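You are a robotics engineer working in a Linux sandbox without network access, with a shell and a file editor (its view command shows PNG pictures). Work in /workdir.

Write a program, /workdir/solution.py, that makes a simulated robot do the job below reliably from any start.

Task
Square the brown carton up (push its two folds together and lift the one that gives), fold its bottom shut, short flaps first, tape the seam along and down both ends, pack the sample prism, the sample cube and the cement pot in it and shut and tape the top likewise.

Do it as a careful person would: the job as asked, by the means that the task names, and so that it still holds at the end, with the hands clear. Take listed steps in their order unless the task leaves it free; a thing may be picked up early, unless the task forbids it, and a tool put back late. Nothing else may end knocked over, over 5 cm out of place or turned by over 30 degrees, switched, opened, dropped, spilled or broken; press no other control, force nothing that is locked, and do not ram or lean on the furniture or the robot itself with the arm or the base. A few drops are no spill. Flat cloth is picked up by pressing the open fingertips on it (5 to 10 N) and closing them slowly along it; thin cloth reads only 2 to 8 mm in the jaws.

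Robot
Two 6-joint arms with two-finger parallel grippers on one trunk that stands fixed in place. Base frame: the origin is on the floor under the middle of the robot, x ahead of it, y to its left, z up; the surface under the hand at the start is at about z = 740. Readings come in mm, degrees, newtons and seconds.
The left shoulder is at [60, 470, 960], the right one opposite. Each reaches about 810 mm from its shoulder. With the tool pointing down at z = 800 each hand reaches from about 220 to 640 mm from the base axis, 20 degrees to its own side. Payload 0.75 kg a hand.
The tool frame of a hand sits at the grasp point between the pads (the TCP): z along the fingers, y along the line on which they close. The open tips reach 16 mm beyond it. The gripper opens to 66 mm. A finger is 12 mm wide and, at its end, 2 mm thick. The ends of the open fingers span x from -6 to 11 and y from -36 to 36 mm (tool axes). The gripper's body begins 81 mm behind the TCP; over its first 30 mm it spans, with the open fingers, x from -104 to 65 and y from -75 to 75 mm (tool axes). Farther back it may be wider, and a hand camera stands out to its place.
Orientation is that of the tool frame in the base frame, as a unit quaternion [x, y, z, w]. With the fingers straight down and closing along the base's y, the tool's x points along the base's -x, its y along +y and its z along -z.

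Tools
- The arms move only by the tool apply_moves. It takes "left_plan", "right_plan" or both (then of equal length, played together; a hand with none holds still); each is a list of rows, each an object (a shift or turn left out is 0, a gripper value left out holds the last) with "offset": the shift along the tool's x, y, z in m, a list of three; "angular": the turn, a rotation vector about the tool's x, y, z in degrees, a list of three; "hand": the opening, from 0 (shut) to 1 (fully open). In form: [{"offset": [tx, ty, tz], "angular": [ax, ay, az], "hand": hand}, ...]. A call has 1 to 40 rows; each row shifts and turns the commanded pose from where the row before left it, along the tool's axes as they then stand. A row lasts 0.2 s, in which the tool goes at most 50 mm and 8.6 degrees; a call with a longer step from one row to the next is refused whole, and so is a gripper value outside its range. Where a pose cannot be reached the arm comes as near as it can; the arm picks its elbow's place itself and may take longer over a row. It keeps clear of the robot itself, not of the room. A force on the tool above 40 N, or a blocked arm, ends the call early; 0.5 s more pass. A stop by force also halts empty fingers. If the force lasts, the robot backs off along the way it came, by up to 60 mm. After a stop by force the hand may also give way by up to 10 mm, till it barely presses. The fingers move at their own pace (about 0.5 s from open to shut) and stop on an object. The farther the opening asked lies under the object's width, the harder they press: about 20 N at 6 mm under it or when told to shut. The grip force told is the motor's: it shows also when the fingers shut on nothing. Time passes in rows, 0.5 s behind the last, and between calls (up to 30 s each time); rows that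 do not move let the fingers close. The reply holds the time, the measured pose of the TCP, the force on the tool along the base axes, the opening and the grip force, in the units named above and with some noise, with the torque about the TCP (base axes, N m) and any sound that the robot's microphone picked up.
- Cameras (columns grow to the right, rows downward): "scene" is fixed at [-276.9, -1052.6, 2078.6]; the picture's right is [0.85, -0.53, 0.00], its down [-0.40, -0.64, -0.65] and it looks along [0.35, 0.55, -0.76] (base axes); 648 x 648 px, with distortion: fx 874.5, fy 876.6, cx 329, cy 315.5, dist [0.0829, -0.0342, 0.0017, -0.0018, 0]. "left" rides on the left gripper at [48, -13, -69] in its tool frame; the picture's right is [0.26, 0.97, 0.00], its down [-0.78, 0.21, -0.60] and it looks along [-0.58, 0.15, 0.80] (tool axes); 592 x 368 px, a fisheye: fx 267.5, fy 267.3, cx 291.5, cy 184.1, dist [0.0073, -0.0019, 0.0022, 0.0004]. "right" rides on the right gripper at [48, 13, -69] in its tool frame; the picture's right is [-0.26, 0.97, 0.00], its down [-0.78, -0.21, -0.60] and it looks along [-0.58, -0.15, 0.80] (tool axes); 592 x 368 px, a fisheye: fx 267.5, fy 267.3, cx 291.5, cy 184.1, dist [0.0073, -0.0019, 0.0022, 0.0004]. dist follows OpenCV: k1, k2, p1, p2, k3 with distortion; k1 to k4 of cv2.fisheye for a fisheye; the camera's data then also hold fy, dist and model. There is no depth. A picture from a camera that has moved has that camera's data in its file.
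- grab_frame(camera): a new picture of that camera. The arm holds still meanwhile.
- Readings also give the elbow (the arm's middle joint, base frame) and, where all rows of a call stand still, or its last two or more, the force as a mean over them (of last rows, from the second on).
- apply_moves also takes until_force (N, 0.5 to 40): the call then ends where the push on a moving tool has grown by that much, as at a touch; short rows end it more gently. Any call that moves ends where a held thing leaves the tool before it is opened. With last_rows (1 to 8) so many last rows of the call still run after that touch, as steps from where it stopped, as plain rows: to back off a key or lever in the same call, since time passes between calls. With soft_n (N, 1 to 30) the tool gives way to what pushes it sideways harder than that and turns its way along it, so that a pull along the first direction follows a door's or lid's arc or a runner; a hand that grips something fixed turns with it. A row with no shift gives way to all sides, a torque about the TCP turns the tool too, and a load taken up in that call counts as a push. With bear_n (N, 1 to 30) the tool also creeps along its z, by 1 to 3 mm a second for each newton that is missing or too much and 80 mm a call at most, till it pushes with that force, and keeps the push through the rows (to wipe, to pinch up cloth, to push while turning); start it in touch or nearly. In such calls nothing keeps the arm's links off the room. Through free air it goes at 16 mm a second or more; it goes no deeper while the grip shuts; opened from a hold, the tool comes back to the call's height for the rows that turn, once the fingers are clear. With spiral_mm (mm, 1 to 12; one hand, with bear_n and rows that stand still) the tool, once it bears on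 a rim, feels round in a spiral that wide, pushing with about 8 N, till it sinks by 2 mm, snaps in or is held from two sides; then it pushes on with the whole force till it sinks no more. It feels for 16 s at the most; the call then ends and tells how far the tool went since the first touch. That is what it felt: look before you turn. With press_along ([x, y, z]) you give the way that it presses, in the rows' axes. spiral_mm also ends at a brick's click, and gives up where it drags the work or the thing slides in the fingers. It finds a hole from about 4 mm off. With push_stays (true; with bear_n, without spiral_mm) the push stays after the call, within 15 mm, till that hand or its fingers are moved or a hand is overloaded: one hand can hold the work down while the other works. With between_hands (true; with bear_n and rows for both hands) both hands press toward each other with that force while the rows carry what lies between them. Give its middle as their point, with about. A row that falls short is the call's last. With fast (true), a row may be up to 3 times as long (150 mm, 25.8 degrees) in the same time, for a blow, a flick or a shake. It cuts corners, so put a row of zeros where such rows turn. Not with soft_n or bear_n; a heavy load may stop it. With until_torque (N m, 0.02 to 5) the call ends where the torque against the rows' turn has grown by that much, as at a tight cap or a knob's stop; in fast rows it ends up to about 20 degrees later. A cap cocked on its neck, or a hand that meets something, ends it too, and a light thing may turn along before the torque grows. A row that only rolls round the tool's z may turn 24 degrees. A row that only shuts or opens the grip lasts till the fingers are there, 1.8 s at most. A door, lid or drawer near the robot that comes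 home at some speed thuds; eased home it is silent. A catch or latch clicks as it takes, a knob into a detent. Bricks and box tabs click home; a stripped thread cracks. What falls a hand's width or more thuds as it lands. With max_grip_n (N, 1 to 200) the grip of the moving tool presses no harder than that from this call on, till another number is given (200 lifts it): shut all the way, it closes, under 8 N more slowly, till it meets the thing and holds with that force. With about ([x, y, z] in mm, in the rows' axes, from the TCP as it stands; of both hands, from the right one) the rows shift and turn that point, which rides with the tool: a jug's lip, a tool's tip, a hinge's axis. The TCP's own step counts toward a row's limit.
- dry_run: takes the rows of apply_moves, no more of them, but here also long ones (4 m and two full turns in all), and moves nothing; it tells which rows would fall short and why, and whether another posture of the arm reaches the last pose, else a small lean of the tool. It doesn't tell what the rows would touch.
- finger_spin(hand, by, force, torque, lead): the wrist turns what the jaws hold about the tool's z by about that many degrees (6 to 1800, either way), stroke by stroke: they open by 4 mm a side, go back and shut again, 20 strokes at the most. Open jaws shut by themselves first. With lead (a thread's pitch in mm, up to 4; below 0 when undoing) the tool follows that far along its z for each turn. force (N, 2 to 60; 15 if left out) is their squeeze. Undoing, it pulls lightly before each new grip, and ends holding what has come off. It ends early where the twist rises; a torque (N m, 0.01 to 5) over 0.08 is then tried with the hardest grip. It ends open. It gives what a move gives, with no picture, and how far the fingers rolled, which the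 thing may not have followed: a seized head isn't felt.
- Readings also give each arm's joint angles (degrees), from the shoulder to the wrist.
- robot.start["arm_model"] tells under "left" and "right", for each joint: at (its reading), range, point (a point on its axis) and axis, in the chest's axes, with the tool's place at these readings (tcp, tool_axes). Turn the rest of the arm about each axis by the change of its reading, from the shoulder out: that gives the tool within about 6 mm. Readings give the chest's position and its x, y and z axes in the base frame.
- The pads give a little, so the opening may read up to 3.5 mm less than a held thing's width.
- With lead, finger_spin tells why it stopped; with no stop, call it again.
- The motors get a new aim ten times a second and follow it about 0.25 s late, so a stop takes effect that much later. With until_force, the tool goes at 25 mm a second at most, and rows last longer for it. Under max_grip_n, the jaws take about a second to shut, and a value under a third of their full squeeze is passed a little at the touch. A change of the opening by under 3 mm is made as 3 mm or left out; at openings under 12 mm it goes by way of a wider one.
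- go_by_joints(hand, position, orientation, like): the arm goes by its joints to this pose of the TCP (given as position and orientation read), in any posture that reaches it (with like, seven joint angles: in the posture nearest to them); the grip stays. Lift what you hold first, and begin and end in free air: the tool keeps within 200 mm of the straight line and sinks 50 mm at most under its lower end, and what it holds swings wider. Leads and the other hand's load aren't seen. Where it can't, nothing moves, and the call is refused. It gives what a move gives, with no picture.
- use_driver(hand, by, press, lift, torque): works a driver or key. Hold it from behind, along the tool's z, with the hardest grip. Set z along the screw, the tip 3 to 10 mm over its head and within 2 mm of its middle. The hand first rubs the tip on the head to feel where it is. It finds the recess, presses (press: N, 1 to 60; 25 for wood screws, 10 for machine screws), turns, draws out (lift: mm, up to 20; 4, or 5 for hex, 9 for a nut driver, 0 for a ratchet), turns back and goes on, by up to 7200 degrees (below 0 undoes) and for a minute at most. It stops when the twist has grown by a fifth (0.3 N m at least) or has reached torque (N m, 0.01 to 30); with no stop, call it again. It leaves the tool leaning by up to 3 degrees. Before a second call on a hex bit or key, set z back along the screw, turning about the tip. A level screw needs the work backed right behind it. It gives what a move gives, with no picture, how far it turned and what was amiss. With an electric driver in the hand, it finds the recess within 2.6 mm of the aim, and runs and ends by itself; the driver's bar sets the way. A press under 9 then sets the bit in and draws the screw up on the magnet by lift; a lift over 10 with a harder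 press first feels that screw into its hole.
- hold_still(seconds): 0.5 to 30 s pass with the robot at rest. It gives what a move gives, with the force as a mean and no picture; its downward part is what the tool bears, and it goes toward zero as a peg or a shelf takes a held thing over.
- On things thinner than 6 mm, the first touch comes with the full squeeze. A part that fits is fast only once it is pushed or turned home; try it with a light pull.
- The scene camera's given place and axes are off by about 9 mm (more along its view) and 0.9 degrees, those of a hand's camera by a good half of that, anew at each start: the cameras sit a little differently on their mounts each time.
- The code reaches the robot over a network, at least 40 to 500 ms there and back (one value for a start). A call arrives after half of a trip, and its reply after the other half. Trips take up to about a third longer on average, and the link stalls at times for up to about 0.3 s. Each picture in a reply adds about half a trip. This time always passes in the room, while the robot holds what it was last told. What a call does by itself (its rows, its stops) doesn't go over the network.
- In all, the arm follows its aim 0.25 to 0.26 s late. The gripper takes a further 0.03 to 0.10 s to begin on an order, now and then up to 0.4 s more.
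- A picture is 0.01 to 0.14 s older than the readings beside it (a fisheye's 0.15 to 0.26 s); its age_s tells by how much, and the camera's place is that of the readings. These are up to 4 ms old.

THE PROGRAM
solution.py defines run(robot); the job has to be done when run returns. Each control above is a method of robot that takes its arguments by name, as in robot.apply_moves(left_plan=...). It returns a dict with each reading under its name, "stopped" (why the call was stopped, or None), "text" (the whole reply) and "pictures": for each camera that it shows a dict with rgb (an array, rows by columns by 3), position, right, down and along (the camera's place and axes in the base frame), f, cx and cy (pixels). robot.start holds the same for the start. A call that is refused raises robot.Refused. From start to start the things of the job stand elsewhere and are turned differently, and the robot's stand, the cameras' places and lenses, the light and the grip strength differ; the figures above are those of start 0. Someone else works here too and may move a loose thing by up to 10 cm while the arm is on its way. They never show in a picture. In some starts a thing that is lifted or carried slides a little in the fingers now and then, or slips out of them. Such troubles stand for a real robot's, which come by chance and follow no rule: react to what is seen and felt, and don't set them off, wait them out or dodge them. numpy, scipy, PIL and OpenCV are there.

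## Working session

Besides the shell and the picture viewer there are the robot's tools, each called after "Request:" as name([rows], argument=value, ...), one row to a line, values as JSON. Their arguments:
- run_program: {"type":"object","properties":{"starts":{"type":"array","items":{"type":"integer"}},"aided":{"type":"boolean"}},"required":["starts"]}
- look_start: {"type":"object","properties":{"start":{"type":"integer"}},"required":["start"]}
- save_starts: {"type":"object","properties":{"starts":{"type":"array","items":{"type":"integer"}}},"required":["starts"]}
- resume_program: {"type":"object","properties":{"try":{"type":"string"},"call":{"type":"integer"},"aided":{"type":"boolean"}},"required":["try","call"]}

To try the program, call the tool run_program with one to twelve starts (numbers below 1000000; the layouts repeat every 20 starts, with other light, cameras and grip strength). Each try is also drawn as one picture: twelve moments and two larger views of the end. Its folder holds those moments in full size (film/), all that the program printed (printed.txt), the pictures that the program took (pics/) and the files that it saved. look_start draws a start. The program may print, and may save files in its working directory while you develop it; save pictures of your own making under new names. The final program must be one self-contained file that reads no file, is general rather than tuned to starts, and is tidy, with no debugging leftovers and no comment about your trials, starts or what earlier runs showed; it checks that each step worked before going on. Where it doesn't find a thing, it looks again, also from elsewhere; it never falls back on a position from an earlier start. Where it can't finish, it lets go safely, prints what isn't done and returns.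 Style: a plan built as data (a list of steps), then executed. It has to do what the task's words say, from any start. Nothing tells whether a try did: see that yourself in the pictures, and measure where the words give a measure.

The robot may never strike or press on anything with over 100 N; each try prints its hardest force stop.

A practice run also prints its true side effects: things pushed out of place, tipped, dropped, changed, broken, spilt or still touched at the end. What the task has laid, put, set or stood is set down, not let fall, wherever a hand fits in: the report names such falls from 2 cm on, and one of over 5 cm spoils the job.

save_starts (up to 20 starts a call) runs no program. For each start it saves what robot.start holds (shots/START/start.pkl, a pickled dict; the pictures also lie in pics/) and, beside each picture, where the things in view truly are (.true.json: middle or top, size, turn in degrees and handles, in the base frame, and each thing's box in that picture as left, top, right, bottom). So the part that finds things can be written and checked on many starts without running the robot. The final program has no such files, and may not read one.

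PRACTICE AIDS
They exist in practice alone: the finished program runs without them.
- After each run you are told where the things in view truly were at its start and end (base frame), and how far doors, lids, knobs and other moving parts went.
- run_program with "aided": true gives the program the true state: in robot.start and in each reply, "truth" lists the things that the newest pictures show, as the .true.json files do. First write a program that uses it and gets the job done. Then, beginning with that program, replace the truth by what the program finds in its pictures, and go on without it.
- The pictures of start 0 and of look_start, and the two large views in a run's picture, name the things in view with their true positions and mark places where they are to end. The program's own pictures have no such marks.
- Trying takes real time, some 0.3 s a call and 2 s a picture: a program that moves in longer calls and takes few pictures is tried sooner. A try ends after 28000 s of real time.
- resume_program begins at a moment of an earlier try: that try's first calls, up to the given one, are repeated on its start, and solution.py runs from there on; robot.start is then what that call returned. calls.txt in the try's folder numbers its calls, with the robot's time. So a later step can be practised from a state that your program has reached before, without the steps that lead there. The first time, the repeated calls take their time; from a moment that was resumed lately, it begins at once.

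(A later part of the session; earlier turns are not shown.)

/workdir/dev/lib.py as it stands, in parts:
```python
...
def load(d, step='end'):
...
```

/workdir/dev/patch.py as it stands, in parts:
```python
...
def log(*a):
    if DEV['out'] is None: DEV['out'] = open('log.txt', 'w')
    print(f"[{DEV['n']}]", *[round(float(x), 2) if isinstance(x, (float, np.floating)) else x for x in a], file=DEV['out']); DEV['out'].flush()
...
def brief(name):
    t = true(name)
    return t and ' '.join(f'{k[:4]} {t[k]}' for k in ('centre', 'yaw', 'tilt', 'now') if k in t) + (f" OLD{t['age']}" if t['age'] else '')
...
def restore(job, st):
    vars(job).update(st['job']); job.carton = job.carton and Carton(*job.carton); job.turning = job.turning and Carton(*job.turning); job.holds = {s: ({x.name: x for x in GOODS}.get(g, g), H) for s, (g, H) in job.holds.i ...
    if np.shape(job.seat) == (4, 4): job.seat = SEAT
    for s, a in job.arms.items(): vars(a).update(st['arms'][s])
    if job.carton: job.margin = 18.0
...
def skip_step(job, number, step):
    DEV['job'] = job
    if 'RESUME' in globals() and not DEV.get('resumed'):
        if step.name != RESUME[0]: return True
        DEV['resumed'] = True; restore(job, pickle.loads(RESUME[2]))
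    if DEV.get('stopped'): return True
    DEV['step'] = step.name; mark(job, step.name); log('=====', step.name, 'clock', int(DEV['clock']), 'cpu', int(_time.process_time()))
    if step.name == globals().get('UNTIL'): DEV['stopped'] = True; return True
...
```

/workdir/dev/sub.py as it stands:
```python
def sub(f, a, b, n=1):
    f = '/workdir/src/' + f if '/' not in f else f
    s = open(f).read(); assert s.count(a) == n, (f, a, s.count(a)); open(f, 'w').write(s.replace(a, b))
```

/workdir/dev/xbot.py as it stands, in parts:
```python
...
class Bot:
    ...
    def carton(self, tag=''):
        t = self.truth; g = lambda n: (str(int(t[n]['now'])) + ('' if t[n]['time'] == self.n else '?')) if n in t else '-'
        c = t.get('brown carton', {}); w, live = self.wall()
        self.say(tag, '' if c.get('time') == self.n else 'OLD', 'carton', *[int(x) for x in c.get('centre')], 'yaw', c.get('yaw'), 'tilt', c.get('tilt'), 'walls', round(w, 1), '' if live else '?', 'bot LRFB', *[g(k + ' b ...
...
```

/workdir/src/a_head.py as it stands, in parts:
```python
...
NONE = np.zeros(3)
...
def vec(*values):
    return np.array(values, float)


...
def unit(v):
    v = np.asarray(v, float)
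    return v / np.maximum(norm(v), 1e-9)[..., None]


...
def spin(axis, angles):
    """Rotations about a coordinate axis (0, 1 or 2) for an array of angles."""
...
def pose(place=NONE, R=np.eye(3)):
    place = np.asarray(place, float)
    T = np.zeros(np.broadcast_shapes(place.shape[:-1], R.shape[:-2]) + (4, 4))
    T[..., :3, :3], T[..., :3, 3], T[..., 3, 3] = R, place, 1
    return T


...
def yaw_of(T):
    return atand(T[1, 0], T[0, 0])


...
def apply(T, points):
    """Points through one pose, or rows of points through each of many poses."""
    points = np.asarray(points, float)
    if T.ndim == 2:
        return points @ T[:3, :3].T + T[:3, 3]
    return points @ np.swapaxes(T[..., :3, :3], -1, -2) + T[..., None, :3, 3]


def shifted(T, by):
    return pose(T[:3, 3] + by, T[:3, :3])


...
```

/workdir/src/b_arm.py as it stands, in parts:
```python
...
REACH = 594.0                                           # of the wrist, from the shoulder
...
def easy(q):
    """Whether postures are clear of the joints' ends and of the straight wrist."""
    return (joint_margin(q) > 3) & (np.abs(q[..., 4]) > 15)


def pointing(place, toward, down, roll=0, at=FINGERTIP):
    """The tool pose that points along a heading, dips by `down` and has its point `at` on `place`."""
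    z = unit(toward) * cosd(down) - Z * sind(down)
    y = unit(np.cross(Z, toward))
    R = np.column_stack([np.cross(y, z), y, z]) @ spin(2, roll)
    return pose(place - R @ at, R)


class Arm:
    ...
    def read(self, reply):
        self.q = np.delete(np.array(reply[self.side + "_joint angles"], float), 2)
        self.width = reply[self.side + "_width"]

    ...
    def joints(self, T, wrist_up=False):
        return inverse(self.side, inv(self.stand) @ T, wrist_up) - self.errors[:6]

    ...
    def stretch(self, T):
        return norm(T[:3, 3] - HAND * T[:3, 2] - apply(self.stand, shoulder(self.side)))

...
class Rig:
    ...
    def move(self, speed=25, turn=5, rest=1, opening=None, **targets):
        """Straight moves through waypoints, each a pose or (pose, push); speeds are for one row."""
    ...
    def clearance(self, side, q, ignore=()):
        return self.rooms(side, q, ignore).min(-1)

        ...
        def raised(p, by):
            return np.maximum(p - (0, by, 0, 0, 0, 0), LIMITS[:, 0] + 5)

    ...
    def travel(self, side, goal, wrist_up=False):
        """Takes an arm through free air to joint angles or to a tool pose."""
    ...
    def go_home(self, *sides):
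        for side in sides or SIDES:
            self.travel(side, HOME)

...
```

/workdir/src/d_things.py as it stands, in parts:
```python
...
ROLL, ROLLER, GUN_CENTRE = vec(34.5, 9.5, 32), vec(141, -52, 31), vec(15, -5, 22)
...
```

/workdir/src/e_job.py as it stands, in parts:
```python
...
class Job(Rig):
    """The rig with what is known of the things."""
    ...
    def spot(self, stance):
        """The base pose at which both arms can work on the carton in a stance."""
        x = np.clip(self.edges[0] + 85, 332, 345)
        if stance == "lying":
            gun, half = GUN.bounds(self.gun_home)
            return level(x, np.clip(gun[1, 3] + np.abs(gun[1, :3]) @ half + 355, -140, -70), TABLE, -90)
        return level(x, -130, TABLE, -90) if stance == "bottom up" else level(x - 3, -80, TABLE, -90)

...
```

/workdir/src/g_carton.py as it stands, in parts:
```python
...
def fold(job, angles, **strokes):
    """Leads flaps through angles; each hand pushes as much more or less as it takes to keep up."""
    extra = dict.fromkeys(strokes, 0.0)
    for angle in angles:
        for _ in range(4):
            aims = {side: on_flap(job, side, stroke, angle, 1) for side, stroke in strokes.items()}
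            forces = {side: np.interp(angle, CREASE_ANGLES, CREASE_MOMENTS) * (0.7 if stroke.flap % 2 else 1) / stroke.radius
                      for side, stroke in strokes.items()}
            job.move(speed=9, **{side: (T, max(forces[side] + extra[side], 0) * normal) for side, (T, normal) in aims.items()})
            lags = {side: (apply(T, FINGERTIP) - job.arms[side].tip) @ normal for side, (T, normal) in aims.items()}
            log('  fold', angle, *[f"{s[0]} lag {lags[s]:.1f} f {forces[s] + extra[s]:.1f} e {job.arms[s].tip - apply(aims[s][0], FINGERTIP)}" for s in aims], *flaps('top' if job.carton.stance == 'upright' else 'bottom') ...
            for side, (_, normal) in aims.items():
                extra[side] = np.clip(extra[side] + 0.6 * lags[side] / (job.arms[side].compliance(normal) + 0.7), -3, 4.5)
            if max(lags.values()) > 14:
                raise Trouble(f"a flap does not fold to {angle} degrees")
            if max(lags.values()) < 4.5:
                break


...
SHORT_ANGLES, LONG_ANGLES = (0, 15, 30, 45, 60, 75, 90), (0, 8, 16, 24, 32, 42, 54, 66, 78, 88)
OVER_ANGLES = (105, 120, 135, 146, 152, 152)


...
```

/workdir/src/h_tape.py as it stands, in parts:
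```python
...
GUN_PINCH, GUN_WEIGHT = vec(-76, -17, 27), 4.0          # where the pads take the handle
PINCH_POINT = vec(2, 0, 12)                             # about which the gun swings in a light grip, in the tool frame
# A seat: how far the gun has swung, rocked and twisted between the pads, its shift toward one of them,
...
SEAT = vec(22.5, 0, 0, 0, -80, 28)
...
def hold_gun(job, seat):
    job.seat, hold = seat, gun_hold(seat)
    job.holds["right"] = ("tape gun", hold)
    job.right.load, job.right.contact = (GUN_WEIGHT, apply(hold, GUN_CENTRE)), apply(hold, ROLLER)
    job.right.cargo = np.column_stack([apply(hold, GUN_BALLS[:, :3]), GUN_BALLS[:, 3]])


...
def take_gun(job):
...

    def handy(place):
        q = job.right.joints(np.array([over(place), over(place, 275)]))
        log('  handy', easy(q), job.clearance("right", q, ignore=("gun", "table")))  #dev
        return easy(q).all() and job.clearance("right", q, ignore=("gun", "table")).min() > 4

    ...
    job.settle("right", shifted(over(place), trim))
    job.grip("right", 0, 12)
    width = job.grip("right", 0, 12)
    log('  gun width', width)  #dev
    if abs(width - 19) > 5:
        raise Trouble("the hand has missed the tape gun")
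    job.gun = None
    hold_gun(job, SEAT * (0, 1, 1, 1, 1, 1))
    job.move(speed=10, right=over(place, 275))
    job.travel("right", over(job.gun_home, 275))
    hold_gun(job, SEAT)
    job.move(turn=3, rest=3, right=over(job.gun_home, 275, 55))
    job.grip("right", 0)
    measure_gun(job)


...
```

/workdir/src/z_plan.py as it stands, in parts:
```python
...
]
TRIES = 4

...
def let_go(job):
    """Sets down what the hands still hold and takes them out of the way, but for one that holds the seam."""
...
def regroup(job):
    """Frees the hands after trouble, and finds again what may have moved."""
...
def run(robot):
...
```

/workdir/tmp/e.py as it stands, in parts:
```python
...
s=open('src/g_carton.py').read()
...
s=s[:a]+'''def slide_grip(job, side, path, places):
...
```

```bash
cd /workdir; cat > tmp/g.py <<'E'
exec(open('dev/lib.py').read())
for d in sorted(glob.glob('runs/09[23]_start*')):
    D = pickle.load(open(d + '/dev.pkl', 'rb')); job = Job(NoRobot)
    st=[s for s in D['states'] if s[0].startswith('take gun')]
    if not st: continue
    restore(job, pickle.loads(st[0][2]))
    place=job.gun_home
    def over(place, height=0, dip=90, fwd=0):
        toward = unit(place[:3, 0] * (1, 1, 0)) * np.sign(place[2, 2])
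        return pointing(apply(place, GUN_PINCH) + height * Z + fwd*unit(place[:3,0]*(1,1,0)), toward, dip, at=PINCH_POINT)
    out=[]
    for f in (0,50,100,140):
        Ts=np.array([over(place,275,90,f),over(place,275,55,f)])
        q=job.right.joints(Ts); out.append((f,[int(job.right.stretch(T)) for T in Ts],easy(q).astype(int).tolist(),job.clearance('right',q,ignore=('gun','table')).round().tolist()))
    print(d[-7:], place[:2,3].round(), round(yaw_of(place)), apply(place,GUN_PINCH)[:2].round(), out[0][1], out[2], out[3][1:3])
print(REACH, ROLLER, GUN_CENTRE)
E
python3 tmp/g.py; sed -n 128,140p src/b_arm.py
```

```text
_start0 [ 383. -591.] -16 [ 305. -587.] [400, 298] (100, [474, 359], [1, 1], [65.0, 65.0]) ([506, 388], [1, 1])
_start1 [ 519. -575.] -7 [ 441. -583.] [494, 378] (100, [577, 455], [1, 1], [111.0, 111.0]) ([612, 489], [0, 1])
start10 [ 554. -611.] 30 [ 497. -665.] [564, 495] (100, [619, 535], [0, 1], [-1000.0, 24.0]) ([645, 555], [0, 1])
_start2 [ 358. -539.] 38 [ 310. -600.] [403, 359] (100, [443, 371], [1, 1], [59.0, 58.0]) ([464, 383], [1, 1])
_start7 [ 427. -697.] 4 [ 353. -719.] [484, 402] (100, [548, 450], [1, 1], [90.0, 89.0]) ([576, 474], [1, 1])
_start8 [ 445. -613.] 9 [ 373. -642.] [462, 373] (100, [529, 426], [1, 1], [26.0, 26.0]) ([559, 451], [1, 1])
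start11 [ 431. -582.] 10 [ 359. -612.] [442, 351] (100, [510, 404], [1, 1], [125.0, 124.0]) ([539, 430], [1, 1])
start13 [ 437. -567.] 4 [ 362. -589.] [437, 337] (100, [510, 398], [1, 1], [139.0, 158.0]) ([542, 427], [1, 1])
start14 [ 421. -603.] 11 [ 349. -634.] [443, 358] (100, [508, 406], [1, 1], [106.0, 105.0]) ([537, 431], [1, 1])
start15 [ 499. -572.] -5 [ 422. -583.] [480, 366] (100, [561, 441], [1, 1], [25.0, 24.0]) ([595, 473], [1, 1])
start16 [ 419. -560.] 10 [ 347. -590.] [427, 336] (100, [495, 389], [1, 1], [92.0, 92.0]) ([525, 415], [1, 1])
start17 [ 555. -550.] 19 [ 488. -590.] [534, 436] (100, [607, 499], [0, 1], [-1000.0, 24.0]) ([639, 528], [0, 1])
start18 [ 497. -627.] 29 [ 439. -680.] [521, 459] (100, [573, 492], [1, 1], [46.0, 46.0]) ([596, 510], [1, 1])
594.0 [141. -52.  31.] [15. -5. 22.]
        return q

    def stretch(self, T):
        return norm(T[:3, 3] - HAND * T[:3, 2] - apply(self.stand, shoulder(self.side)))

    def within_reach(self, pose_at, lean=0):
        """pose_at(angle) for the least angle, from `lean` on, that brings the wrist within reach."""
        for angle in np.arange(lean, lean + 60, 0.5):
            if self.stretch(pose_at(angle)) < REACH:
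                return pose_at(angle)
        raise Trouble(f"the {self.side} arm cannot reach that far")

    def lead(self, q, push, way):
```

```bash
cd /workdir; grep -nE "=====|TROUBLE|thud|seen blue|handy|gun width" runs/093_start15/log.txt | sed -n '14,200p' | W=150 dev/c | tail -60
```

```text
152:[504] ===== tape bottom clock 733 cpu 74
247:[669] ===== gun back clock 930 cpu 111
248:[680] seen blue tape gun [498.3 -573.7] -4.9 (225,0.7) | true [487,-574,769] yaw -6 tilt 0
249:[680] ===== check bottom clock 957 cpu 112
286:[694] ===== turn upright clock 973 cpu 113
292:[729] ===== centre top clock 1032 cpu 116
293:[729] ===== pack prism clock 1032 cpu 116
300:[767] ===== pack cube clock 1091 cpu 117
307:[804] ===== pack pot clock 1146 cpu 118
314:[839] ===== shut top clock 1200 cpu 120
374:[929] ===== take gun again clock 1314 cpu 123
375:[929] handy [True True] [-24.2 82.3]
376:[936] seen blue tape gun [497.7 -573.9] -5.0 (216,0.7) | true [487,-574,769] yaw -6 tilt 0
377:[946] gun width 21.8
379:[948] TROUBLE stopped in row 29 (right hand): the held thing left the tool
380:[948] ===== centre top clock 1349 cpu 124
382:[951] ===== pack prism clock 1354 cpu 124
383:[951] ===== pack cube clock 1354 cpu 124
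384:[951] ===== pack pot clock 1354 cpu 124
385:[951] ===== shut top clock 1354 cpu 124
386:[951] ===== take gun again clock 1354 cpu 124
389:[959] seen blue tape gun [432.3 -569] -39.8 None | true [423,-569,767] yaw -40 tilt 176
390:[959] handy [True True] [56.4 92.1]
391:[966] seen blue tape gun [429.3 -569.2] -41.3 (137,0.7) | true [423,-569,767] yaw -40 tilt 176
392:[971] gun width 22.4
394:[973] TROUBLE stopped in row 14 (right hand): the held thing left the tool
395:[973] ===== centre top clock 1395 cpu 133
397:[976] ===== pack prism clock 1401 cpu 133
398:[976] ===== pack cube clock 1401 cpu 133
399:[976] ===== pack pot clock 1401 cpu 133
400:[976] ===== shut top clock 1401 cpu 133
401:[976] ===== take gun again clock 1401 cpu 133
404:[984] seen blue tape gun [425.1 -531.5] -40.1 None | true [415,-532,767] yaw -41 tilt 176
405:[984] handy [True True] [63.0 97.9]
406:[991] seen blue tape gun [421.8 -532.4] -42.1 (128,0.6) | true [415,-532,767] yaw -41 tilt 176
407:[999] gun width 22.4
409:[1006] ===== tape top clock 1459 cpu 142
502:[1171] ===== gun back again clock 1654 cpu 177
503:[1182] seen blue tape gun [493.3 -575.4] -5.0 (224,0.7) | true [483,-576,769] yaw -6 tilt 0
504:[1182] ===== check top clock 1682 cpu 178
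541:[1196] TROUBLE the tape does not run all the way
542:[1196] ===== centre top clock 1699 cpu 179
554:[1210] ===== pack prism clock 1717 cpu 186
555:[1210] ===== pack cube clock 1717 cpu 186
556:[1210] ===== pack pot clock 1717 cpu 186
557:[1210] ===== shut top clock 1717 cpu 186
595:[1254] ===== take gun again clock 1774 cpu 189
596:[1254] handy [True True] [-19.3 86.9]
597:[1261] seen blue tape gun [493.0 -575.4] -5.1 (214,0.7) | true [483,-576,769] yaw -6 tilt 0
598:[1268] gun width 21.8
600:[1275] ===== tape top clock 1811 cpu 191
693:[1440] TROUBLE the tape has not gone on in one strip
694:[1440] ===== centre top clock 2007 cpu 226
718:[1509] TROUBLE the carton does not stay in its place
719:[1509] ===== centre top clock 2124 cpu 247
743:[1572] TROUBLE the carton does not stay in its place
744:[1572] ===== centre top clock 2218 cpu 263
768:[1635] TROUBLE the carton does not stay in its place
769:[1635] ===== centre top clock 2313 cpu 281
793:[1698] TROUBLE the carton does not stay in its place
```

```bash
cd /workdir; sed -n '693,720p' runs/093_start15/log.txt | W=210 dev/c; dev/s 94; dev/s 95; cat dev/x60* 2>/dev/null | head -30
```

```text
[1440] TROUBLE the tape has not gone on in one strip
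[1440] ===== centre top clock 2007 cpu 226
[1441] let go False [24.8 -15.4 148.4]
[1461] carton upright [269.5 -27.0] -91.1 shear 92 [90 90 90 90] (18,lr,195,0.9) | true [352,-27,797] yaw -91 87.9 89 89 88 89
[1461] carton upright [269.9 -27.0] -90.9 shear 92 [3 0 2 0] (18,lr,116,0.5) | true [352,-27,797] yaw -91 87.9 89 89 88 89
[1461] carton upright [269.8 -27.0] -91.0 shear 92 [6 22 2 24] (18,lr,126,0.5) | true [352,-27,797] yaw -91 87.9 89 89 88 89
[1461] carton upright [269.8 -27.1] -91.0 shear 92 [7 45 2 53] (18,lr,128,0.5) | true [352,-27,797] yaw -91 87.9 89 89 88 89
[1461] carton upright [269.9 -26.9] -90.9 shear 92 [6 65 2 65] (18,lr,129,0.5) | true [352,-27,797] yaw -91 87.9 89 89 88 89
[1461] carton upright [269.9 -26.8] -90.9 shear 92 [6 85 2 85] (18,lr,129,0.5) | true [352,-27,797] yaw -91 87.9 89 89 88 89
[1461] carton upright [269.6 -26.8] -91.1 shear 92 [22 90 22 90] (18,lr,207,0.8) | true [352,-27,797] yaw -91 87.9 89 89 88 89
[1461] carton upright [269.5 -27.0] -91.1 shear 92 [45 90 45 90] (18,lr,275,0.9) | true [352,-27,797] yaw -91 87.9 89 89 88 89
[1461] carton upright [269.5 -27.1] -91.1 shear 92 [69 90 69 90] (18,lr,189,0.9) | true [352,-27,797] yaw -91 87.9 89 89 88 89
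[1461] carton upright [269.5 -27.0] -91.1 shear 92 [90 90 90 90] (18,lr,195,0.9) | true [352,-27,797] yaw -91 87.9 89 89 88 89
[1474] carton upright [268.2 -23.9] -91.2 shear 92 [45 90 49 90] (18,lr,127,0.3) | true [352,-27,797] yaw -91 87.9 89 89 88 89
[1474] carton upright [268.2 -23.9] -91.2 shear 92 [45 90 49 90] (130,lr,127,0.3) | true [352,-27,797] yaw -91 87.9 89 89 88 89
[1481] carton upright [269.7 -31.0] -91.0 shear 92 [46 90 46 90] (18,lr,236,0.6) | true [352,-27,797] yaw -91 87.9 89 89 88 89
[1481] carton upright [269.7 -31.0] -91.0 shear 92 [46 90 46 90] (130,lr,236,0.6) | true [352,-27,797] yaw -91 87.9 89 89 88 89
[1488] carton upright [268.2 -23.4] -91.2 shear 92 [46 90 47 90] (18,lr,128,0.3) | true [352,-27,797] yaw -91 87.9 89 89 88 89
[1488] carton upright [268.2 -23.4] -91.2 shear 92 [46 90 47 90] (130,lr,128,0.3) | true [352,-27,797] yaw -91 87.9 89 89 88 89
[1495] carton upright [269.9 -33.8] -91.0 shear 92 [47 90 46 90] (18,lr,232,0.6) | true [352,-27,797] yaw -91 87.9 89 89 88 89
[1495] carton upright [269.9 -33.8] -91.0 shear 92 [47 90 46 90] (130,lr,232,0.6) | true [352,-27,797] yaw -91 87.9 89 89 88 89
[1502] carton upright [268.6 -24.3] -91.3 shear 92 [49 90 49 90] (18,lr,104,0.3) | true [352,-27,797] yaw -91 87.9 89 89 88 89
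[1502] carton upright [268.6 -23.5] -91.3 shear 92 [49 90 50 90] (130,lr,103,0.3) | true [352,-27,797] yaw -91 87.9 89 89 88 89
[1509] carton upright [270.0 -32.6] -90.9 shear 92 [48 90 47 90] (18,lr,224,0.6) | true [352,-27,797] yaw -91 87.9 89 89 88 89
[1509] carton upright [270 -34.0] -91.0 shear 92 [48 90 47 90] (130,lr,224,0.6) | true [352,-27,797] yaw -91 87.9 89 89 88 89
[1509] TROUBLE the carton does not stay in its place
[1509] ===== centre top clock 2124 cpu 247
[1510] let go False [-177.3 -4.2 208.9]
094_start18: [657] ===== gun back clock 1007 cpu 51 | [657] end clock 1007 cpu 51
     [460]   ! {'stopped': 'stopped in row 8 (right hand): the held thing left the tool; the commanded pose is now the measured one'}
     [462] TROUBLE stopped in row 8 (right hand): the held thing left the tool
095_start15: [1374] ===== take gun again clock 1996 cpu 71 | [1408] end clock 2058 cpu 94
     [1280] TROUBLE the tape gun has left the hand
     [1309] TROUBLE the tape gun cannot be found
     [1339] TROUBLE the tape gun cannot be found
     [1369] TROUBLE the tape gun cannot be found
     [1399] TROUBLE the tape gun cannot be found
def press_beside_seam(job):
    beside = FOLD_NEAR._replace(offset=-20, radius=24)
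    T, job.pressing = job.left.goal, False
    way = [(T, job.left.push), (T, -3 * Z), (shifted(T, 14 * Z - 10 * job.carton.frame[:3, 1]), NONE), (on_flap(job, "left", beside, 90, above=16)[0], NONE), on_flap(job, "left", beside, 90, 14)]
    for (A, f), (B, g) in zip(way, way[1:]):
        for t in (0.25, 0.5, 0.75, 1):
            job.move(speed=8, left=(blend(A, B, t), f + t * (g - f))); job.look("scene")
            log('  step', apply(inv(job.carton.frame), job.left.tip), roller_place(job), brief('brown carton'))
    raise SystemError
```

```bash
cd /workdir; cp -r src src_095; cat > tmp/e.py <<'E'
exec(open('dev/sub.py').read())
sub('h_tape.py', '''    def handy(place):
        q = job.right.joints(np.array([over(place), over(place, 275)]))''', '''    def raised(place, dip=90):
        toward = unit(place[:3, 0] * (1, 1, 0))
        ahead = np.clip((HANGING_X - apply(place, GUN_PINCH)[0]) / toward[0], 0, 160) if toward[0] > 0.5 else 0
        return shifted(over(place, 275, dip), ahead * toward)

    def handy(place):
        q = job.right.joints(np.array([over(place), raised(place)]))''')
sub('h_tape.py', '''    job.move(speed=10, right=over(place, 275))
    job.travel("right", over(job.gun_home, 275))
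    hold_gun(job, SEAT)
    job.move(turn=3, rest=3, right=over(job.gun_home, 275, 55))''', '''    job.move(speed=10, right=raised(place))
    job.travel("right", raised(job.gun_home))
    hold_gun(job, SEAT)
    job.move(turn=3, rest=3, right=raised(job.gun_home, 55))''')
sub('h_tape.py', '''PINCH_POINT = vec(2, 0, 12)  ''', '''HANGING_X = 470.0                                       # from here on a gun that slips falls clear of the platform
PINCH_POINT = vec(2, 0, 12)  ''')
sub('g_carton.py', '''            if max(lags.values()) > 14:
                raise''', '''            if max(lags.values()) > 14:
                if angle > FAR_ENOUGH:
                    return
                raise''')
sub('g_carton.py', '''OVER_ANGLES = (105, 120, 135, 146, 152, 152)
''', '''OVER_ANGLES, FAR_ENOUGH = (105, 120, 135, 146, 152, 152), 135
''')
sub('z_plan.py', 'TRIES = 4', 'TRIES = 5')
E
python3 tmp/e.py; cat dev/patch.py | head -120
```

```text
# ---- development only
import pickle, traceback, time as _time
np.set_printoptions(precision=2, suppress=True, linewidth=220)
DEV = dict(n=0, truth={}, states=[], views=[], calls=[], out=None, clock=0)
def log(*a):
    if DEV['out'] is None: DEV['out'] = open('log.txt', 'w')
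    print(f"[{DEV['n']}]", *[round(float(x), 2) if isinstance(x, (float, np.floating)) else x for x in a], file=DEV['out']); DEV['out'].flush()
def take_truth(reply):
    for t in reply.get('truth') or []: DEV['truth'][t['name'].replace('brown carton ', '')] = dict(t, time=DEV['n'])
def record(rig, control, r):
    DEV['n'] += 1; take_truth(r); DEV['clock'] = r.get('clock', DEV['clock'])
    extra = {k: str(v)[:130] for k, v in r.items() if k not in ('text', 'truth', 'pictures', 'clock', 'taken', 'arm_model', 'stops so far') and not k.startswith(('left_', 'right_', 'chest', 'stopped in')) and 'allow a turn' not in k and v is not None}
    if extra: log('  !', extra)
    DEV['last'] = {k: v for k, v in r.items() if k not in ('pictures', 'truth')} if 'left_width' in r else DEV.get('last')
def keep_view(rig, view):
    view.n = DEV['n']
    DEV['views'].append({k: v for k, v in vars(view).items() if k not in ('rgb', 'tints')} | dict(truth=dict(DEV['truth']), step=DEV.get('step'), tools={s: a.tool() for s, a in rig.arms.items()}))
def true(name):
    t = DEV['truth'].get(name)
    return t and dict(t, age=DEV['n'] - t['time'])
def brief(name):
    t = true(name)
    return t and ' '.join(f'{k[:4]} {t[k]}' for k in ('centre', 'yaw', 'tilt', 'now') if k in t) + (f" OLD{t['age']}" if t['age'] else '')
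def flaps(end):
    return [(lambda t: t and (str(int(t['now'])) + '?' * bool(t['age'])))(true(f'{w} {end} flap')) for w in ('front', 'right', 'back', 'left')]
def truth_place(name, place, found=None):
    log('  seen', name, place[:2, 3], yaw_of(place), found and (found.count, round(found.share, 2)), '| true', brief(name))
def truth_hold(job, good):
    T = job.left.tool() @ job.holds['left'][1]; log('  held', good.name, apply(T, good.half[2] * Z), 'width', job.left.width, '| true', brief(good.name))
def truth_carton(c, found=None, reach=None, hands=''):
    near = c.solid.frames[0 if c.stance != 'upright' else 2, :3, 3]; w = true('right wall')
    log('  carton', c.stance, c.base[:2, 3], yaw_of(c.base), 'shear', c.shear, np.round(c.upper).astype(int), found and (reach, ''.join(h[0] for h in hands), found.count, round(found.share, 2)), 'front wall', np.round(near), '| true', brief('brown carton'), w and w['now'], *flaps('top' if c.stance == 'upright' else 'bottom'))
def state_of(job):
    keep = {k: v for k, v in vars(job).items() if k not in ('robot', 'arms', 'left', 'right')}
    return dict(job=dict(keep, carton=job.carton and tuple(job.carton), turning=job.turning and tuple(job.turning), holds={s: (getattr(g, 'name', g), H) for s, (g, H) in job.holds.items()}), arms={s: dict(vars(a)) for s, a in job.arms.items()}, n=DEV['n'], truth=DEV['truth'])
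def restore(job, st):
    vars(job).update(st['job']); job.carton = job.carton and Carton(*job.carton); job.turning = job.turning and Carton(*job.turning); job.holds = {s: ({x.name: x for x in GOODS}.get(g, g), H) for s, (g, H) in job.holds.items()}; DEV['n'] = st['n']; DEV['truth'] = st['truth']
    if np.shape(job.seat) == (4, 4): job.seat = SEAT
    for s, a in job.arms.items(): vars(a).update(st['arms'][s])
    if job.carton: job.margin = 18.0
def mark(job, name):
    DEV['states'].append((name, DEV['n'], pickle.dumps(state_of(job))))
def skip_step(job, number, step):
    DEV['job'] = job
    if 'RESUME' in globals() and not DEV.get('resumed'):
        if step.name != RESUME[0]: return True
        DEV['resumed'] = True; restore(job, pickle.loads(RESUME[2]))
    if DEV.get('stopped'): return True
    DEV['step'] = step.name; mark(job, step.name); log('=====', step.name, 'clock', int(DEV['clock']), 'cpu', int(_time.process_time()))
    if step.name == globals().get('UNTIL'): DEV['stopped'] = True; return True
_run = run
def run(robot):
    take_truth(robot.start)
    try: _run(robot)
    except Exception:
        log(traceback.format_exc()); print(traceback.format_exc()[-400:])
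    if 'job' in DEV: mark(DEV['job'], 'end')
    log('end clock', int(DEV['clock']), 'cpu', int(_time.process_time()))
    pickle.dump({k: DEV[k] for k in ('states', 'views')}, open('dev.pkl', 'wb'))
def true_hold(job, T=None, g=None):
    """gun in the right tool, from the truth"""
    g = g or true('blue tape gun'); T = job.right.tool() if T is None else T; c = apply(inv(T), g['centre']); h = apply(inv(T), g['handles'][0])
    d = c - h; gx = unit(d - Y * (d @ Y)); R = np.column_stack([gx, Y, np.cross(gx, Y)]) @ rot(Z, np.degrees(np.arcsin(d @ Y / 94.5) - np.arcsin(17 / 94.5)))
    return pose(c - R @ vec(0, 0, 29), R)
def hold_text(H):
    return f"pivot {atand(H[0, 0], H[2, 0]):.1f} inplane {np.degrees(np.arcsin(H[1, 0])):.1f} twist {np.degrees(np.arcsin(H[1, 2])):.1f} grip {apply(inv(H), PINCH_POINT)} roller {apply(H, ROLLER)}"
def truth_gun(job, found=None):
    log('  hold', hold_text(job.holds['right'][1]), found and (found.count, round(found.share, 2)), 'w', job.right.width, *(['| true', hold_text(true_hold(job)), true('blue tape gun')['age']] if true('blue tape gun') else []))
def truth_roller(job, w):
    G = job.right.tool() @ job.holds['right'][1]; p = apply(inv(job.carton.frame) @ G, ROLLER); H = job.holds['right'][1]
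    t = true('blue tape gun'); c = true('inside top'); C = level(*c['centre'][:2], job.carton.frame[2, 3], (c['yaw'] + 180) % 180 - 180) if c else job.carton.frame
    q = t and apply(inv(C) @ job.right.tool() @ true_hold(job), ROLLER)
    log('  roll', tuple(round(float(x), 1) if x % 1 else int(x) for x in w), f'sw {job.seat[0]:.1f}/{atand(true_hold(job)[0, 0], true_hold(job)[2, 0]):.1f} rk {job.seat[1]:.1f}' if t else '', 'at', np.round(p), 'pitch', round(atand(G[2, 0], -G[:3, 0] @ job.carton.along)), 'true', t and np.round(q), job.heard, brief('brown carton'), *flaps('top' if job.carton.stance == 'upright' else 'bottom')[::2])
```

```bash
cd /workdir; cat > tmp/e.py <<'E'
exec(open('dev/sub.py').read())
s=open('src/z_plan.py').read()
a=s.index('def run(robot):')
s=s[:a]+'''def run(robot):
    job, troubles, names = Job(robot), Counter(), [step.name for step in PLAN]
    number, done, upset = 0, 0, False
    while number < len(PLAN) and max(troubles.values(), default=0) < TRIES:
        step = PLAN[number]
        if skip_step(job, number, step): number += 1; continue  #dev
        try:
            if upset:
                regroup(job)
                upset = False
            step.action(job, *step.arguments)
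            number += 1
            done = max(done, number)
        except FAULTS as trouble:
            log('TROUBLE', trouble if isinstance(trouble, Trouble) else traceback.format_exc())  #dev
            print(f"{step.name}: {trouble}")
            troubles[step.name] += 1
            if step.again and not upset:
                number = names.index(step.again)
            upset = True
    if number < len(PLAN):
        job.pressing = False
        with suppress(*FAULTS):
            let_go(job)
        print("not done:", "; ".join(names[done:]))
'''
s=s.replace('TRIES = 5\n','TRIES = 5\nFAULTS = (Trouble, ValueError, ArithmeticError, LookupError)\n')
open('src/z_plan.py','w').write(s)
E
python3 tmp/e.py
cat > dev/x61 <<'E'

# sets the carton down off its spot, and forgets that
OFFS = {0: (-62, 48, 0), 1: (55, -70, 0), 2: (45, 75, 8), 7: (-35, -85, -10)}
def off_spot(action):
    def go(job):
        real = Job.spot; o = OFF
        Job.spot = lambda self, st: real(self, st) if st == 'lying' else shifted(real(self, st), vec(o[0], o[1], 0)) @ pose(NONE, spin(2, o[2]))
        try: action(job)
        finally: Job.spot = real
        job.go_home()
        job.carton = job.carton._replace(base=job.spot(job.carton.stance))
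        log('moved off', brief('brown carton'))
    return go
OFF = OFFS[KEY]
PLAN = [s._replace(action=off_spot(s.action)) if s.name in WHICH else s for s in PLAN]
E
(echo "KEY=0; WHICH=('stand',)"; cat dev/x61) > dev/x61a; dev/build extra x61a from 92:0 stand until "take gun"
```

```text
runs/092_start0 call 306 stand
```

Request:
resume_program(try="runs/092_start0", call=306, aided=true)

```text
start 0: the program ran to its end; ended at 613 s after 114 calls; force stops 0; side effects: sp carton back bottom is still touched; sp carton front bottom is still touched; picture: runs/096_start0/film.png
truly, at the start (base frame, mm): brown carton middle [299.0, -120.0, 742.0], turned -108.0 degrees; sample prism middle [467.0, 183.0, 760.0], turned -58.0 degrees; brown carton inside top [252.0, -104.0, 828.0], turned -108.0 degrees; sample cube middle [293.0, 56.0, 765.0], turned 89.0 degrees; cement pot middle [257.0, 182.0, 763.0], turned 11.0 degrees; brown carton back top flap middle [339.0, -312.0, 752.0], turned to 0.0 degrees (shut 90.0, open 0.0); brown carton front top flap middle [393.0, -151.0, 742.0], turned to 0.0 degrees (shut 90.0, open 0.0); brown carton left top flap middle [400.0, -116.0, 749.0], turned to 0.0 degrees (shut 90.0, open 0.0); brown carton back wall middle [246.0, -281.0, 752.0], turned to 178.0 degrees (shut 90.0, open 0.0); brown carton right top flap middle [325.0, -344.0, 745.0], turned to -0.0 degrees (shut 90.0, open 0.0); brown carton left wall middle [310.0, -86.0, 749.0], turned to 2.0 degrees (shut 90.0, open 0.0); leaflet middle [604.0, -163.0, 873.0], turned -86.0 degrees; brown carton right wall middle [235.0, -315.0, 745.0], turned to 2.0 degrees (shut 90.0, open 0.0); brown carton back bottom flap middle [152.0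, -250.0, 752.0], turned to 0.0 degrees (shut 90.0, open 0.0); brown carton front bottom flap middle [205.0, -89.0, 742.0], turned to 0.0 degrees (shut 90.0, open 0.0); brown carton left bottom flap middle [220.0, -57.0, 749.0], turned to 0.0 degrees (shut 90.0, open 0.0)
truly, at the end (base frame, mm): brown carton middle [192.0, -76.0, 881.0], turned -92.0 degrees; sample prism middle [467.0, 183.0, 760.0], turned -58.0 degrees; brown carton inside top [279.0, -79.0, 931.0], turned -92.0 degrees; sample cube middle [374.0, 303.0, 765.0], turned 152.0 degrees; cement pot middle [285.0, 272.0, 763.0], turned -21.0 degrees; brown carton front bottom flap middle [235.0, -77.0, 938.0], turned to 88.3 degrees (shut 90.0, open 0.0); brown carton back bottom flap middle [322.0, -87.0, 937.0], turned to 90.3 degrees (shut 90.0, open 0.0); brown carton right bottom flap middle [278.0, -161.0, 933.0], turned to 90.0 degrees (shut 90.0, open 0.0); brown carton left bottom flap middle [280.0, -3.0, 933.0], turned to 90.3 degrees (shut 90.0, open 0.0); brown carton back wall middle [366.0, -88.0, 881.0], turned to 92.3 degrees (shut 90.0, open 0.0); brown carton right wall middle [275.0, -204.0, 881.0], turned to 87.7 degrees (shut 90.0, open 0.0); brown carton front top flap middle [193.0, -76.0, 783.0], turned to 1.2 degrees (shut 90.0, open 0.0); brown carton back top flap middle [366.0, -88.0, 783.0], turned to -0.6 degrees (shut 90.0, open 0.0); brown carton right top flap middle [275.0, -204.0, 786.0], turned to 0.0 degrees (shut 90.0, open 0.0); leaflet middle [604.0, -163.0, 873.0], turned -86.0 degrees
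truly, parts that move: brown carton back top flap turns from 90 (shut) to 0 (open) degrees: 0 at the start, -1 to 0.2 on the way, -0.6 at the end; brown carton front top flap turns from 90 (shut) to 0 (open) degrees: 0 at the start, 0 to 1.6 on the way, 1.2 at the end; brown carton left top flap turns from 90 (shut) to 0 (open) degrees: 0 at the start, 0 to 0 on the way, 0 at the end; brown carton back wall turns from 90 (shut) to 0 (open) degrees: 178 at the start, 46.5 to 178 on the way, 92.3 at the end; brown carton right top flap turns from 90 (shut) to 0 (open) degrees: -0 at the start, -0 to -0 on the way, 0 at the end; brown carton left wall turns from 90 (shut) to 0 (open) degrees: 2 at the start, 2 to 133.5 on the way, 87.7 at the end; brown carton right wall turns from 90 (shut) to 0 (open) degrees: 2 at the start, 2 to 133.5 on the way, 87.7 at the end; brown carton back bottom flap turns from 90 (shut) to 0 (open) degrees: 0 at the start, -2 to 90.3 on the way, 90.3 at the end
```

```bash
cd /workdir; grep -vE "fold|crossing" runs/096_start0/log.txt | W=170 dev/c | head -50
```

```text
[306] ===== stand clock 0 cpu 0
[321] carton lying [334.0 -130.5] -92.3 shear 73.1 [-1 3 -2 6] (18,lr,142,0.8) | true [338,-127,742] yaw -91 tilt 0 OLD3 75.2 0 0 0 0
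[327] carton lying [336.5 -129.4] -90.8 shear 74.6 [-1 0 1 6] (18,lr,117,0.6) | true [338,-127,742] yaw -91 tilt 0 75.2 0 0 0 0
[327] carton lying [336.5 -129.4] -90.8 shear 74.6 [-1 0 1 6] (130,lr,117,0.6) | true [338,-127,742] yaw -91 tilt 0 75.2 0 0 0 0
[328] pinched [2.3 124.1 1.5] [-2.5 -122.6 -0.4]
[329] turned [-0.6 121.9 25.3] [1.2 -124.2 27.3]
[339] carton bottom up [270.5 -82.4] -88.9 shear 88.3 [0 1 0 8] (18,lr,352,0.8) | true [189,-79,881] yaw -89 88.8 0 0 0 0
[345] moved off [189,-79,881] yaw -89
[345] ===== centre bottom clock 522 cpu 4
[345] ===== shut bottom clock 522 cpu 4
[356] carton bottom up [318.9 -95.7] -91.9 shear 87.8 [-7 1 -1 2] (18,lr,46,0.2) | true [189,-79,881] yaw -89 88.8 0 0 0 0
[356] carton bottom up [274.6 -88.5] -89.6 shear 89.5 [3 2 3 4] (130,lr,150,0.9) | true [189,-79,881] yaw -89 88.8 0 0 0 0
[363] carton bottom up [274.1 -87.9] -90.0 shear 90.3 [3 2 3 5] (18,lr,142,0.8) | true [189,-79,881] yaw -89 88.8 0 0 0 0
[390] carton bottom up [274.9 -98.1] -88.7 shear 87.7 [-2 90 2 90] (18,lr,144,0.7) | true [188,-83,881] yaw -89 87.8 -1 89 -1 89
[409] carton bottom up [274.9 -91.0] -91.6 shear 88 [90 90 90 90] (18,lr,58,0.7) | true [192,-76,881] yaw -92 87.7 90 90 90 90
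[420] carton bottom up [275.8 -86.2] -92.8 shear 88 [90 90 90 90] (18,r,133,0.8) | true [192,-76,881] yaw -92 87.7 88 90 90 90
[420] held [9.7 5.4 56.6]
[420] raised? 0 5 [0]
[420] raised? 0 15 [0]
[420] raised? 0 25 []
[420] raised? 0 35 []
[420] raised? 0 45 []
[420] raised? 0 55 []
[420] raised? 0 65 []
[420] raised? 0 75 []
[420] raised? 2 5 [0 0]
[420] raised? 2 15 [0]
[420] raised? 2 25 [0]
[420] raised? 2 35 [0]
[420] raised? 2 45 [0 0]
[420] raised? 2 55 [0 0]
[420] raised? 2 65 [0]
[420] raised? 2 75 []
[420] ===== take gun clock 612 cpu 9
[420] end clock 612 cpu 9
```

```bash
cd /workdir; sed -i 's/        job.carton = job.carton._replace(base=job.spot(job.carton.stance))/        if FORGET: job.carton = job.carton._replace(base=job.spot(job.carton.stance))/' dev/x61
(echo "KEY=0; FORGET=False; WHICH=('stand',)"; cat dev/x61) > dev/x61a; dev/build extra x61a from 92:0 stand until "shut bottom"
```

```text
runs/092_start0 call 306 stand
```

Request:
resume_program(try="runs/092_start0", call=306, aided=true)

```text
start 0: the program ran to its end; ended at 567 s after 70 calls; force stops 0; side effects: none; picture: runs/097_start0/film.png
truly, at the start (base frame, mm): brown carton middle [299.0, -120.0, 742.0], turned -108.0 degrees; sample prism middle [467.0, 183.0, 760.0], turned -58.0 degrees; brown carton inside top [252.0, -104.0, 828.0], turned -108.0 degrees; sample cube middle [293.0, 56.0, 765.0], turned 89.0 degrees; cement pot middle [257.0, 182.0, 763.0], turned 11.0 degrees; brown carton back top flap middle [339.0, -312.0, 752.0], turned to 0.0 degrees (shut 90.0, open 0.0); brown carton front top flap middle [393.0, -151.0, 742.0], turned to 0.0 degrees (shut 90.0, open 0.0); brown carton left top flap middle [400.0, -116.0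, 749.0], turned to 0.0 degrees (shut 90.0, open 0.0); brown carton back wall middle [246.0, -281.0, 752.0], turned to 178.0 degrees (shut 90.0, open 0.0); brown carton right top flap middle [325.0, -344.0, 745.0], turned to -0.0 degrees (shut 90.0, open 0.0); brown carton left wall middle [310.0, -86.0, 749.0], turned to 2.0 degrees (shut 90.0, open 0.0); leaflet middle [604.0, -163.0, 873.0], turned -86.0 degrees; brown carton right wall middle [235.0, -315.0, 745.0], turned to 2.0 degrees (shut 90.0, open 0.0); brown carton back bottom flap middle [152.0, -250.0, 752.0], turned to 0.0 degrees (shut 90.0, open 0.0); brown carton front bottom flap middle [205.0, -89.0, 742.0], turned to 0.0 degrees (shut 90.0, open 0.0); brown carton left bottom flap middle [220.0, -57.0, 749.0], turned to 0.0 degrees (shut 90.0, open 0.0)
truly, at the end (base frame, mm): brown carton middle [256.0, -105.0, 881.0], turned -90.0 degrees; sample prism middle [467.0, 183.0, 760.0], turned -58.0 degrees; brown carton inside top [343.0, -105.0, 931.0], turned -90.0 degrees; sample cube middle [374.0, 303.0, 765.0], turned 152.0 degrees; cement pot middle [285.0, 272.0, 763.0], turned -21.0 degrees; brown carton left bottom flap middle [341.0, -6.0, 976.0], turned to 0.0 degrees (shut 90.0, open 0.0); brown carton right bottom flap middle [339.0, -249.0, 976.0], turned to -0.0 degrees (shut 90.0, open 0.0); brown carton front bottom flap middle [256.0, -105.0, 980.0], turned to 0.1 degrees (shut 90.0, open 0.0); brown carton left wall middle [341.0, -6.0, 881.0], turned to 74.6 degrees (shut 90.0, open 0.0); brown carton back bottom flap middle [423.0, -150.0, 980.0], turned to 0.0 degrees (shut 90.0, open 0.0); brown carton right wall middle [339.0, -249.0, 881.0], turned to 74.6 degrees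 (shut 90.0, open 0.0); brown carton back wall middle [423.0, -150.0, 881.0], turned to 105.4 degrees (shut 90.0, open 0.0); brown carton left top flap middle [341.0, -6.0, 787.0], turned to 0.0 degrees (shut 90.0, open 0.0); brown carton right top flap middle [339.0, -249.0, 787.0], turned to 0.0 degrees (shut 90.0, open 0.0); brown carton front top flap middle [255.0, -105.0, 783.0], turned to -0.5 degrees (shut 90.0, open 0.0); brown carton back top flap middle [422.0, -150.0, 783.0], turned to 1.5 degrees (shut 90.0, open 0.0)
truly, parts that move: brown carton back top flap turns from 90 (shut) to 0 (open) degrees: 0 at the start, 0 to 1.5 on the way, 1.5 at the end; brown carton front top flap turns from 90 (shut) to 0 (open) degrees: 0 at the start, -0.5 to 0.7 on the way, -0.5 at the end; brown carton left top flap turns from 90 (shut) to 0 (open) degrees: 0 at the start, 0 to 0 on the way, 0 at the end; brown carton back wall turns from 90 (shut) to 0 (open) degrees: 178 at the start, 90.2 to 178 on the way, 105.4 at the end; brown carton right top flap turns from 90 (shut) to 0 (open) degrees: -0 at the start, -0 to -0 on the way, 0 at the end; brown carton left wall turns from 90 (shut) to 0 (open) degrees: 2 at the start, 2 to 89.8 on the way, 74.6 at the end; brown carton right wall turns from 90 (shut) to 0 (open) degrees: 2 at the start, 2 to 89.8 on the way, 74.6 at the end; brown carton back bottom flap turns from 90 (shut) to 0 (open) degrees: 0 at the start, 0 to 0 on the way, 0 at the end
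```

```bash
cd /workdir; grep -vE "fold|crossing|raised" runs/097_start0/log.txt | W=170 dev/c | tail -n +8 | head -50
```

```text
[345] moved off [189,-79,881] yaw -90
[345] ===== centre bottom clock 521 cpu 4
[358] carton bottom up [275.2 -87.2] -90.6 shear 90.8 [2 3 3 5] (18,lr,146,0.8) | true [189,-79,881] yaw -90 89.6 0 0 0 0
[364] carton bottom up [271.2 -81.4] -90.2 shear 88.0 [2 -5 1 8] (18,lr,102,0.7) | true [189,-79,881] yaw -90 89.6 0 0 0 0
[365] pinched [-1.1 123.7 -0.0] [-2.8 -123.0 -0.9]
[366] turned [0.2 124.9 9.6] [-3.0 -121.1 11.4]
[376] carton bottom up [338.5 -132.7] -91.3 shear 75.9 [-3 2 2 7] (18,lr,229,0.7) | true [256,-105,881] yaw -90 74.6 0 0 0 0
[376] ===== shut bottom clock 566 cpu 7
[376] end clock 566 cpu 7
```

```bash
cd /workdir; for d in runs/09[23]_start*; do echo -n "$(basename $d | cut -c10-) "; grep -B1 "===== centre bottom" $d/log.txt | head -1 | sed -E 's/.*bottom up (\[[^]]*\]) (\S+) shear (\S+).*yaw \S+ tilt 90 (\S+).*/\1 \2 sh \3 true \4/' | dev/c; done; grep -n "class Carton" -A62 src/d_things.py
```

```text
0 [335.0 -131.6] -88.9 sh 88.6 true 88.8
1 [335.5 -131.7] -87.4 sh 87.2 true 86.7
10 [332.3 -131.3] -86.1 sh 85.1 true 84.9
2 [335.6 -130.1] -89.5 sh 89.8 true 89.5
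7 [332.7 -131.5] -86.6 sh 85.9 true 85.9
8 [334.4 -131.0] -88.1 sh 87.6 true 87.7
11 [340.6 -131.5] -87.3 sh 86.4 true 86.1
13 [335.3 -131.6] -88.1 sh 87.5 true 87.9
14 [334.7 -129.7] -86.8 sh 86.3 true 85.9
15 [333.6 -130.2] -86.9 sh 86.9 true 86.1
16 [335.3 -129.7] -89.3 sh 89.3 true 89
17 [335.6 -129.8] -88.9 sh 89.3 true 88.9
18 [334.4 -132.6] -87.4 sh 86.3 true 86.3
19 37:class Carton(namedtuple("Carton", "base stance shear upper lower", defaults=("lying", FLAT, OPEN, OPEN))):
38-    """The carton: `base` is on the table under its middle or, as it lies, under its lowest wall's."""
39-
40-    @property
41-    def frame(self):
42-        if self.stance == "lying":
43-            return self.base @ pose((HALF_WIDE * cosd(self.shear), 0, BOARD + HALF_WIDE * sind(self.shear)), spin(0, 90))
44-        return self.base @ pose({"bottom up": 141.5, "upright": 58.0}[self.stance] * Z)
45-
46-    @property
47-    def along(self):
48-        return self.base[:3, 0]
49-
50-    @property
51-    def solid(self):
52-        return carton_shape(self.shear, self.upper, self.lower).at(self.frame)
53-
54-    @property
55-    def bounds(self):
56-        return carton_shape(self.shear, self.upper, self.lower).bounds(self.frame)
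57-
58-    def varied(self, x):
59-        return self._replace(base=nudged(self.base, x), shear=self.shear + x[3], upper=self.upper + x[4:])
60-
61-    def fitted(self, views, reach):
62-        """The carton as the pictures show it within `reach` of here, and the fit."""
63-        carton = self
64-        for far, turn in ((reach, 30), (18, 6))[reach <= 18:]:
65-            moves = table_moves(carton.frame, far, far / 9, turn, turn / 4)
66-            carton = carton._replace(base=moves[sweep(views, carton.solid, moves, far / 9)] @ carton.base)
67-        tube = self.shear != FLAT
68-        free = np.r_[1, 1, 1, tube and self.upper[NEAR] != 90 and self.lower[NEAR] != 90, tube & (self.upper != 90)]
69-        found = fit(views, lambda x: carton.varied(x * free).solid, (8, 8, 4, 6, 3, 3, 3, 3), slack=2)
70-        return carton.varied(found.x * free), found
71-
72-    def flap_frame(self, flap, angle):
73-        """On an upper flap's hinge: x along it, z along the flap, y the way in which it folds."""
74-        return self.solid.frames[flap] @ pose(HINGES[flap] * Z, spin(0, -angle))
75-
76-    def shows_open(self, views, gun):
77-        """Whether the pictures show brown where a long flap that is taken for shut would stick out if it were not."""
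78-        body = self.solid if gun is None else self.solid + GUN.at(gun)
79-        body.halves += 4
80-        for flap, angle in itertools.product((NEAR, FAR), range(5, 80, 10)):
81-            points, shares = apply(self.flap_frame(flap, angle), grid(span(110, 10), (0,), range(15, 85, 7))), []
82-            for view in views:
83-                eye = view.T[:3, 3]
84-                uv = view.project(points[view.sees(points) & np.isinf(body.cast(eye, unit(points - eye))[0])])
85-                if len(uv) > 7:
86-                    shares.append(np.mean((view.sample("brown", uv) > 0.075) & (view.sample("light", uv) > 0.15)))
87-            log('   raised?', flap, angle, np.round(shares, 2))  #dev
88-            if shares and min(shares) > 0.8:
89-                return True
90-        return False
91-
92-
93-def find_sheet(views):
94-    """Roughly where the flat carton lies."""
95-    plane = TopView((0, 800), (-700, 400), 6)
96-    brown = plane.votes(views, "brown", TABLE + 5, 0.075)
97-    score, x, y, yaw = plane.peaks(range(-180, 0, 3), lambda yaw: plane.respond(
98-        brown, yaw, 300, lambda u, v: contrast(rectangle(u, v, 205, 142), rectangle(u, v, 235, 172))))[0]
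99-    log('sheet score', score)  #dev
```

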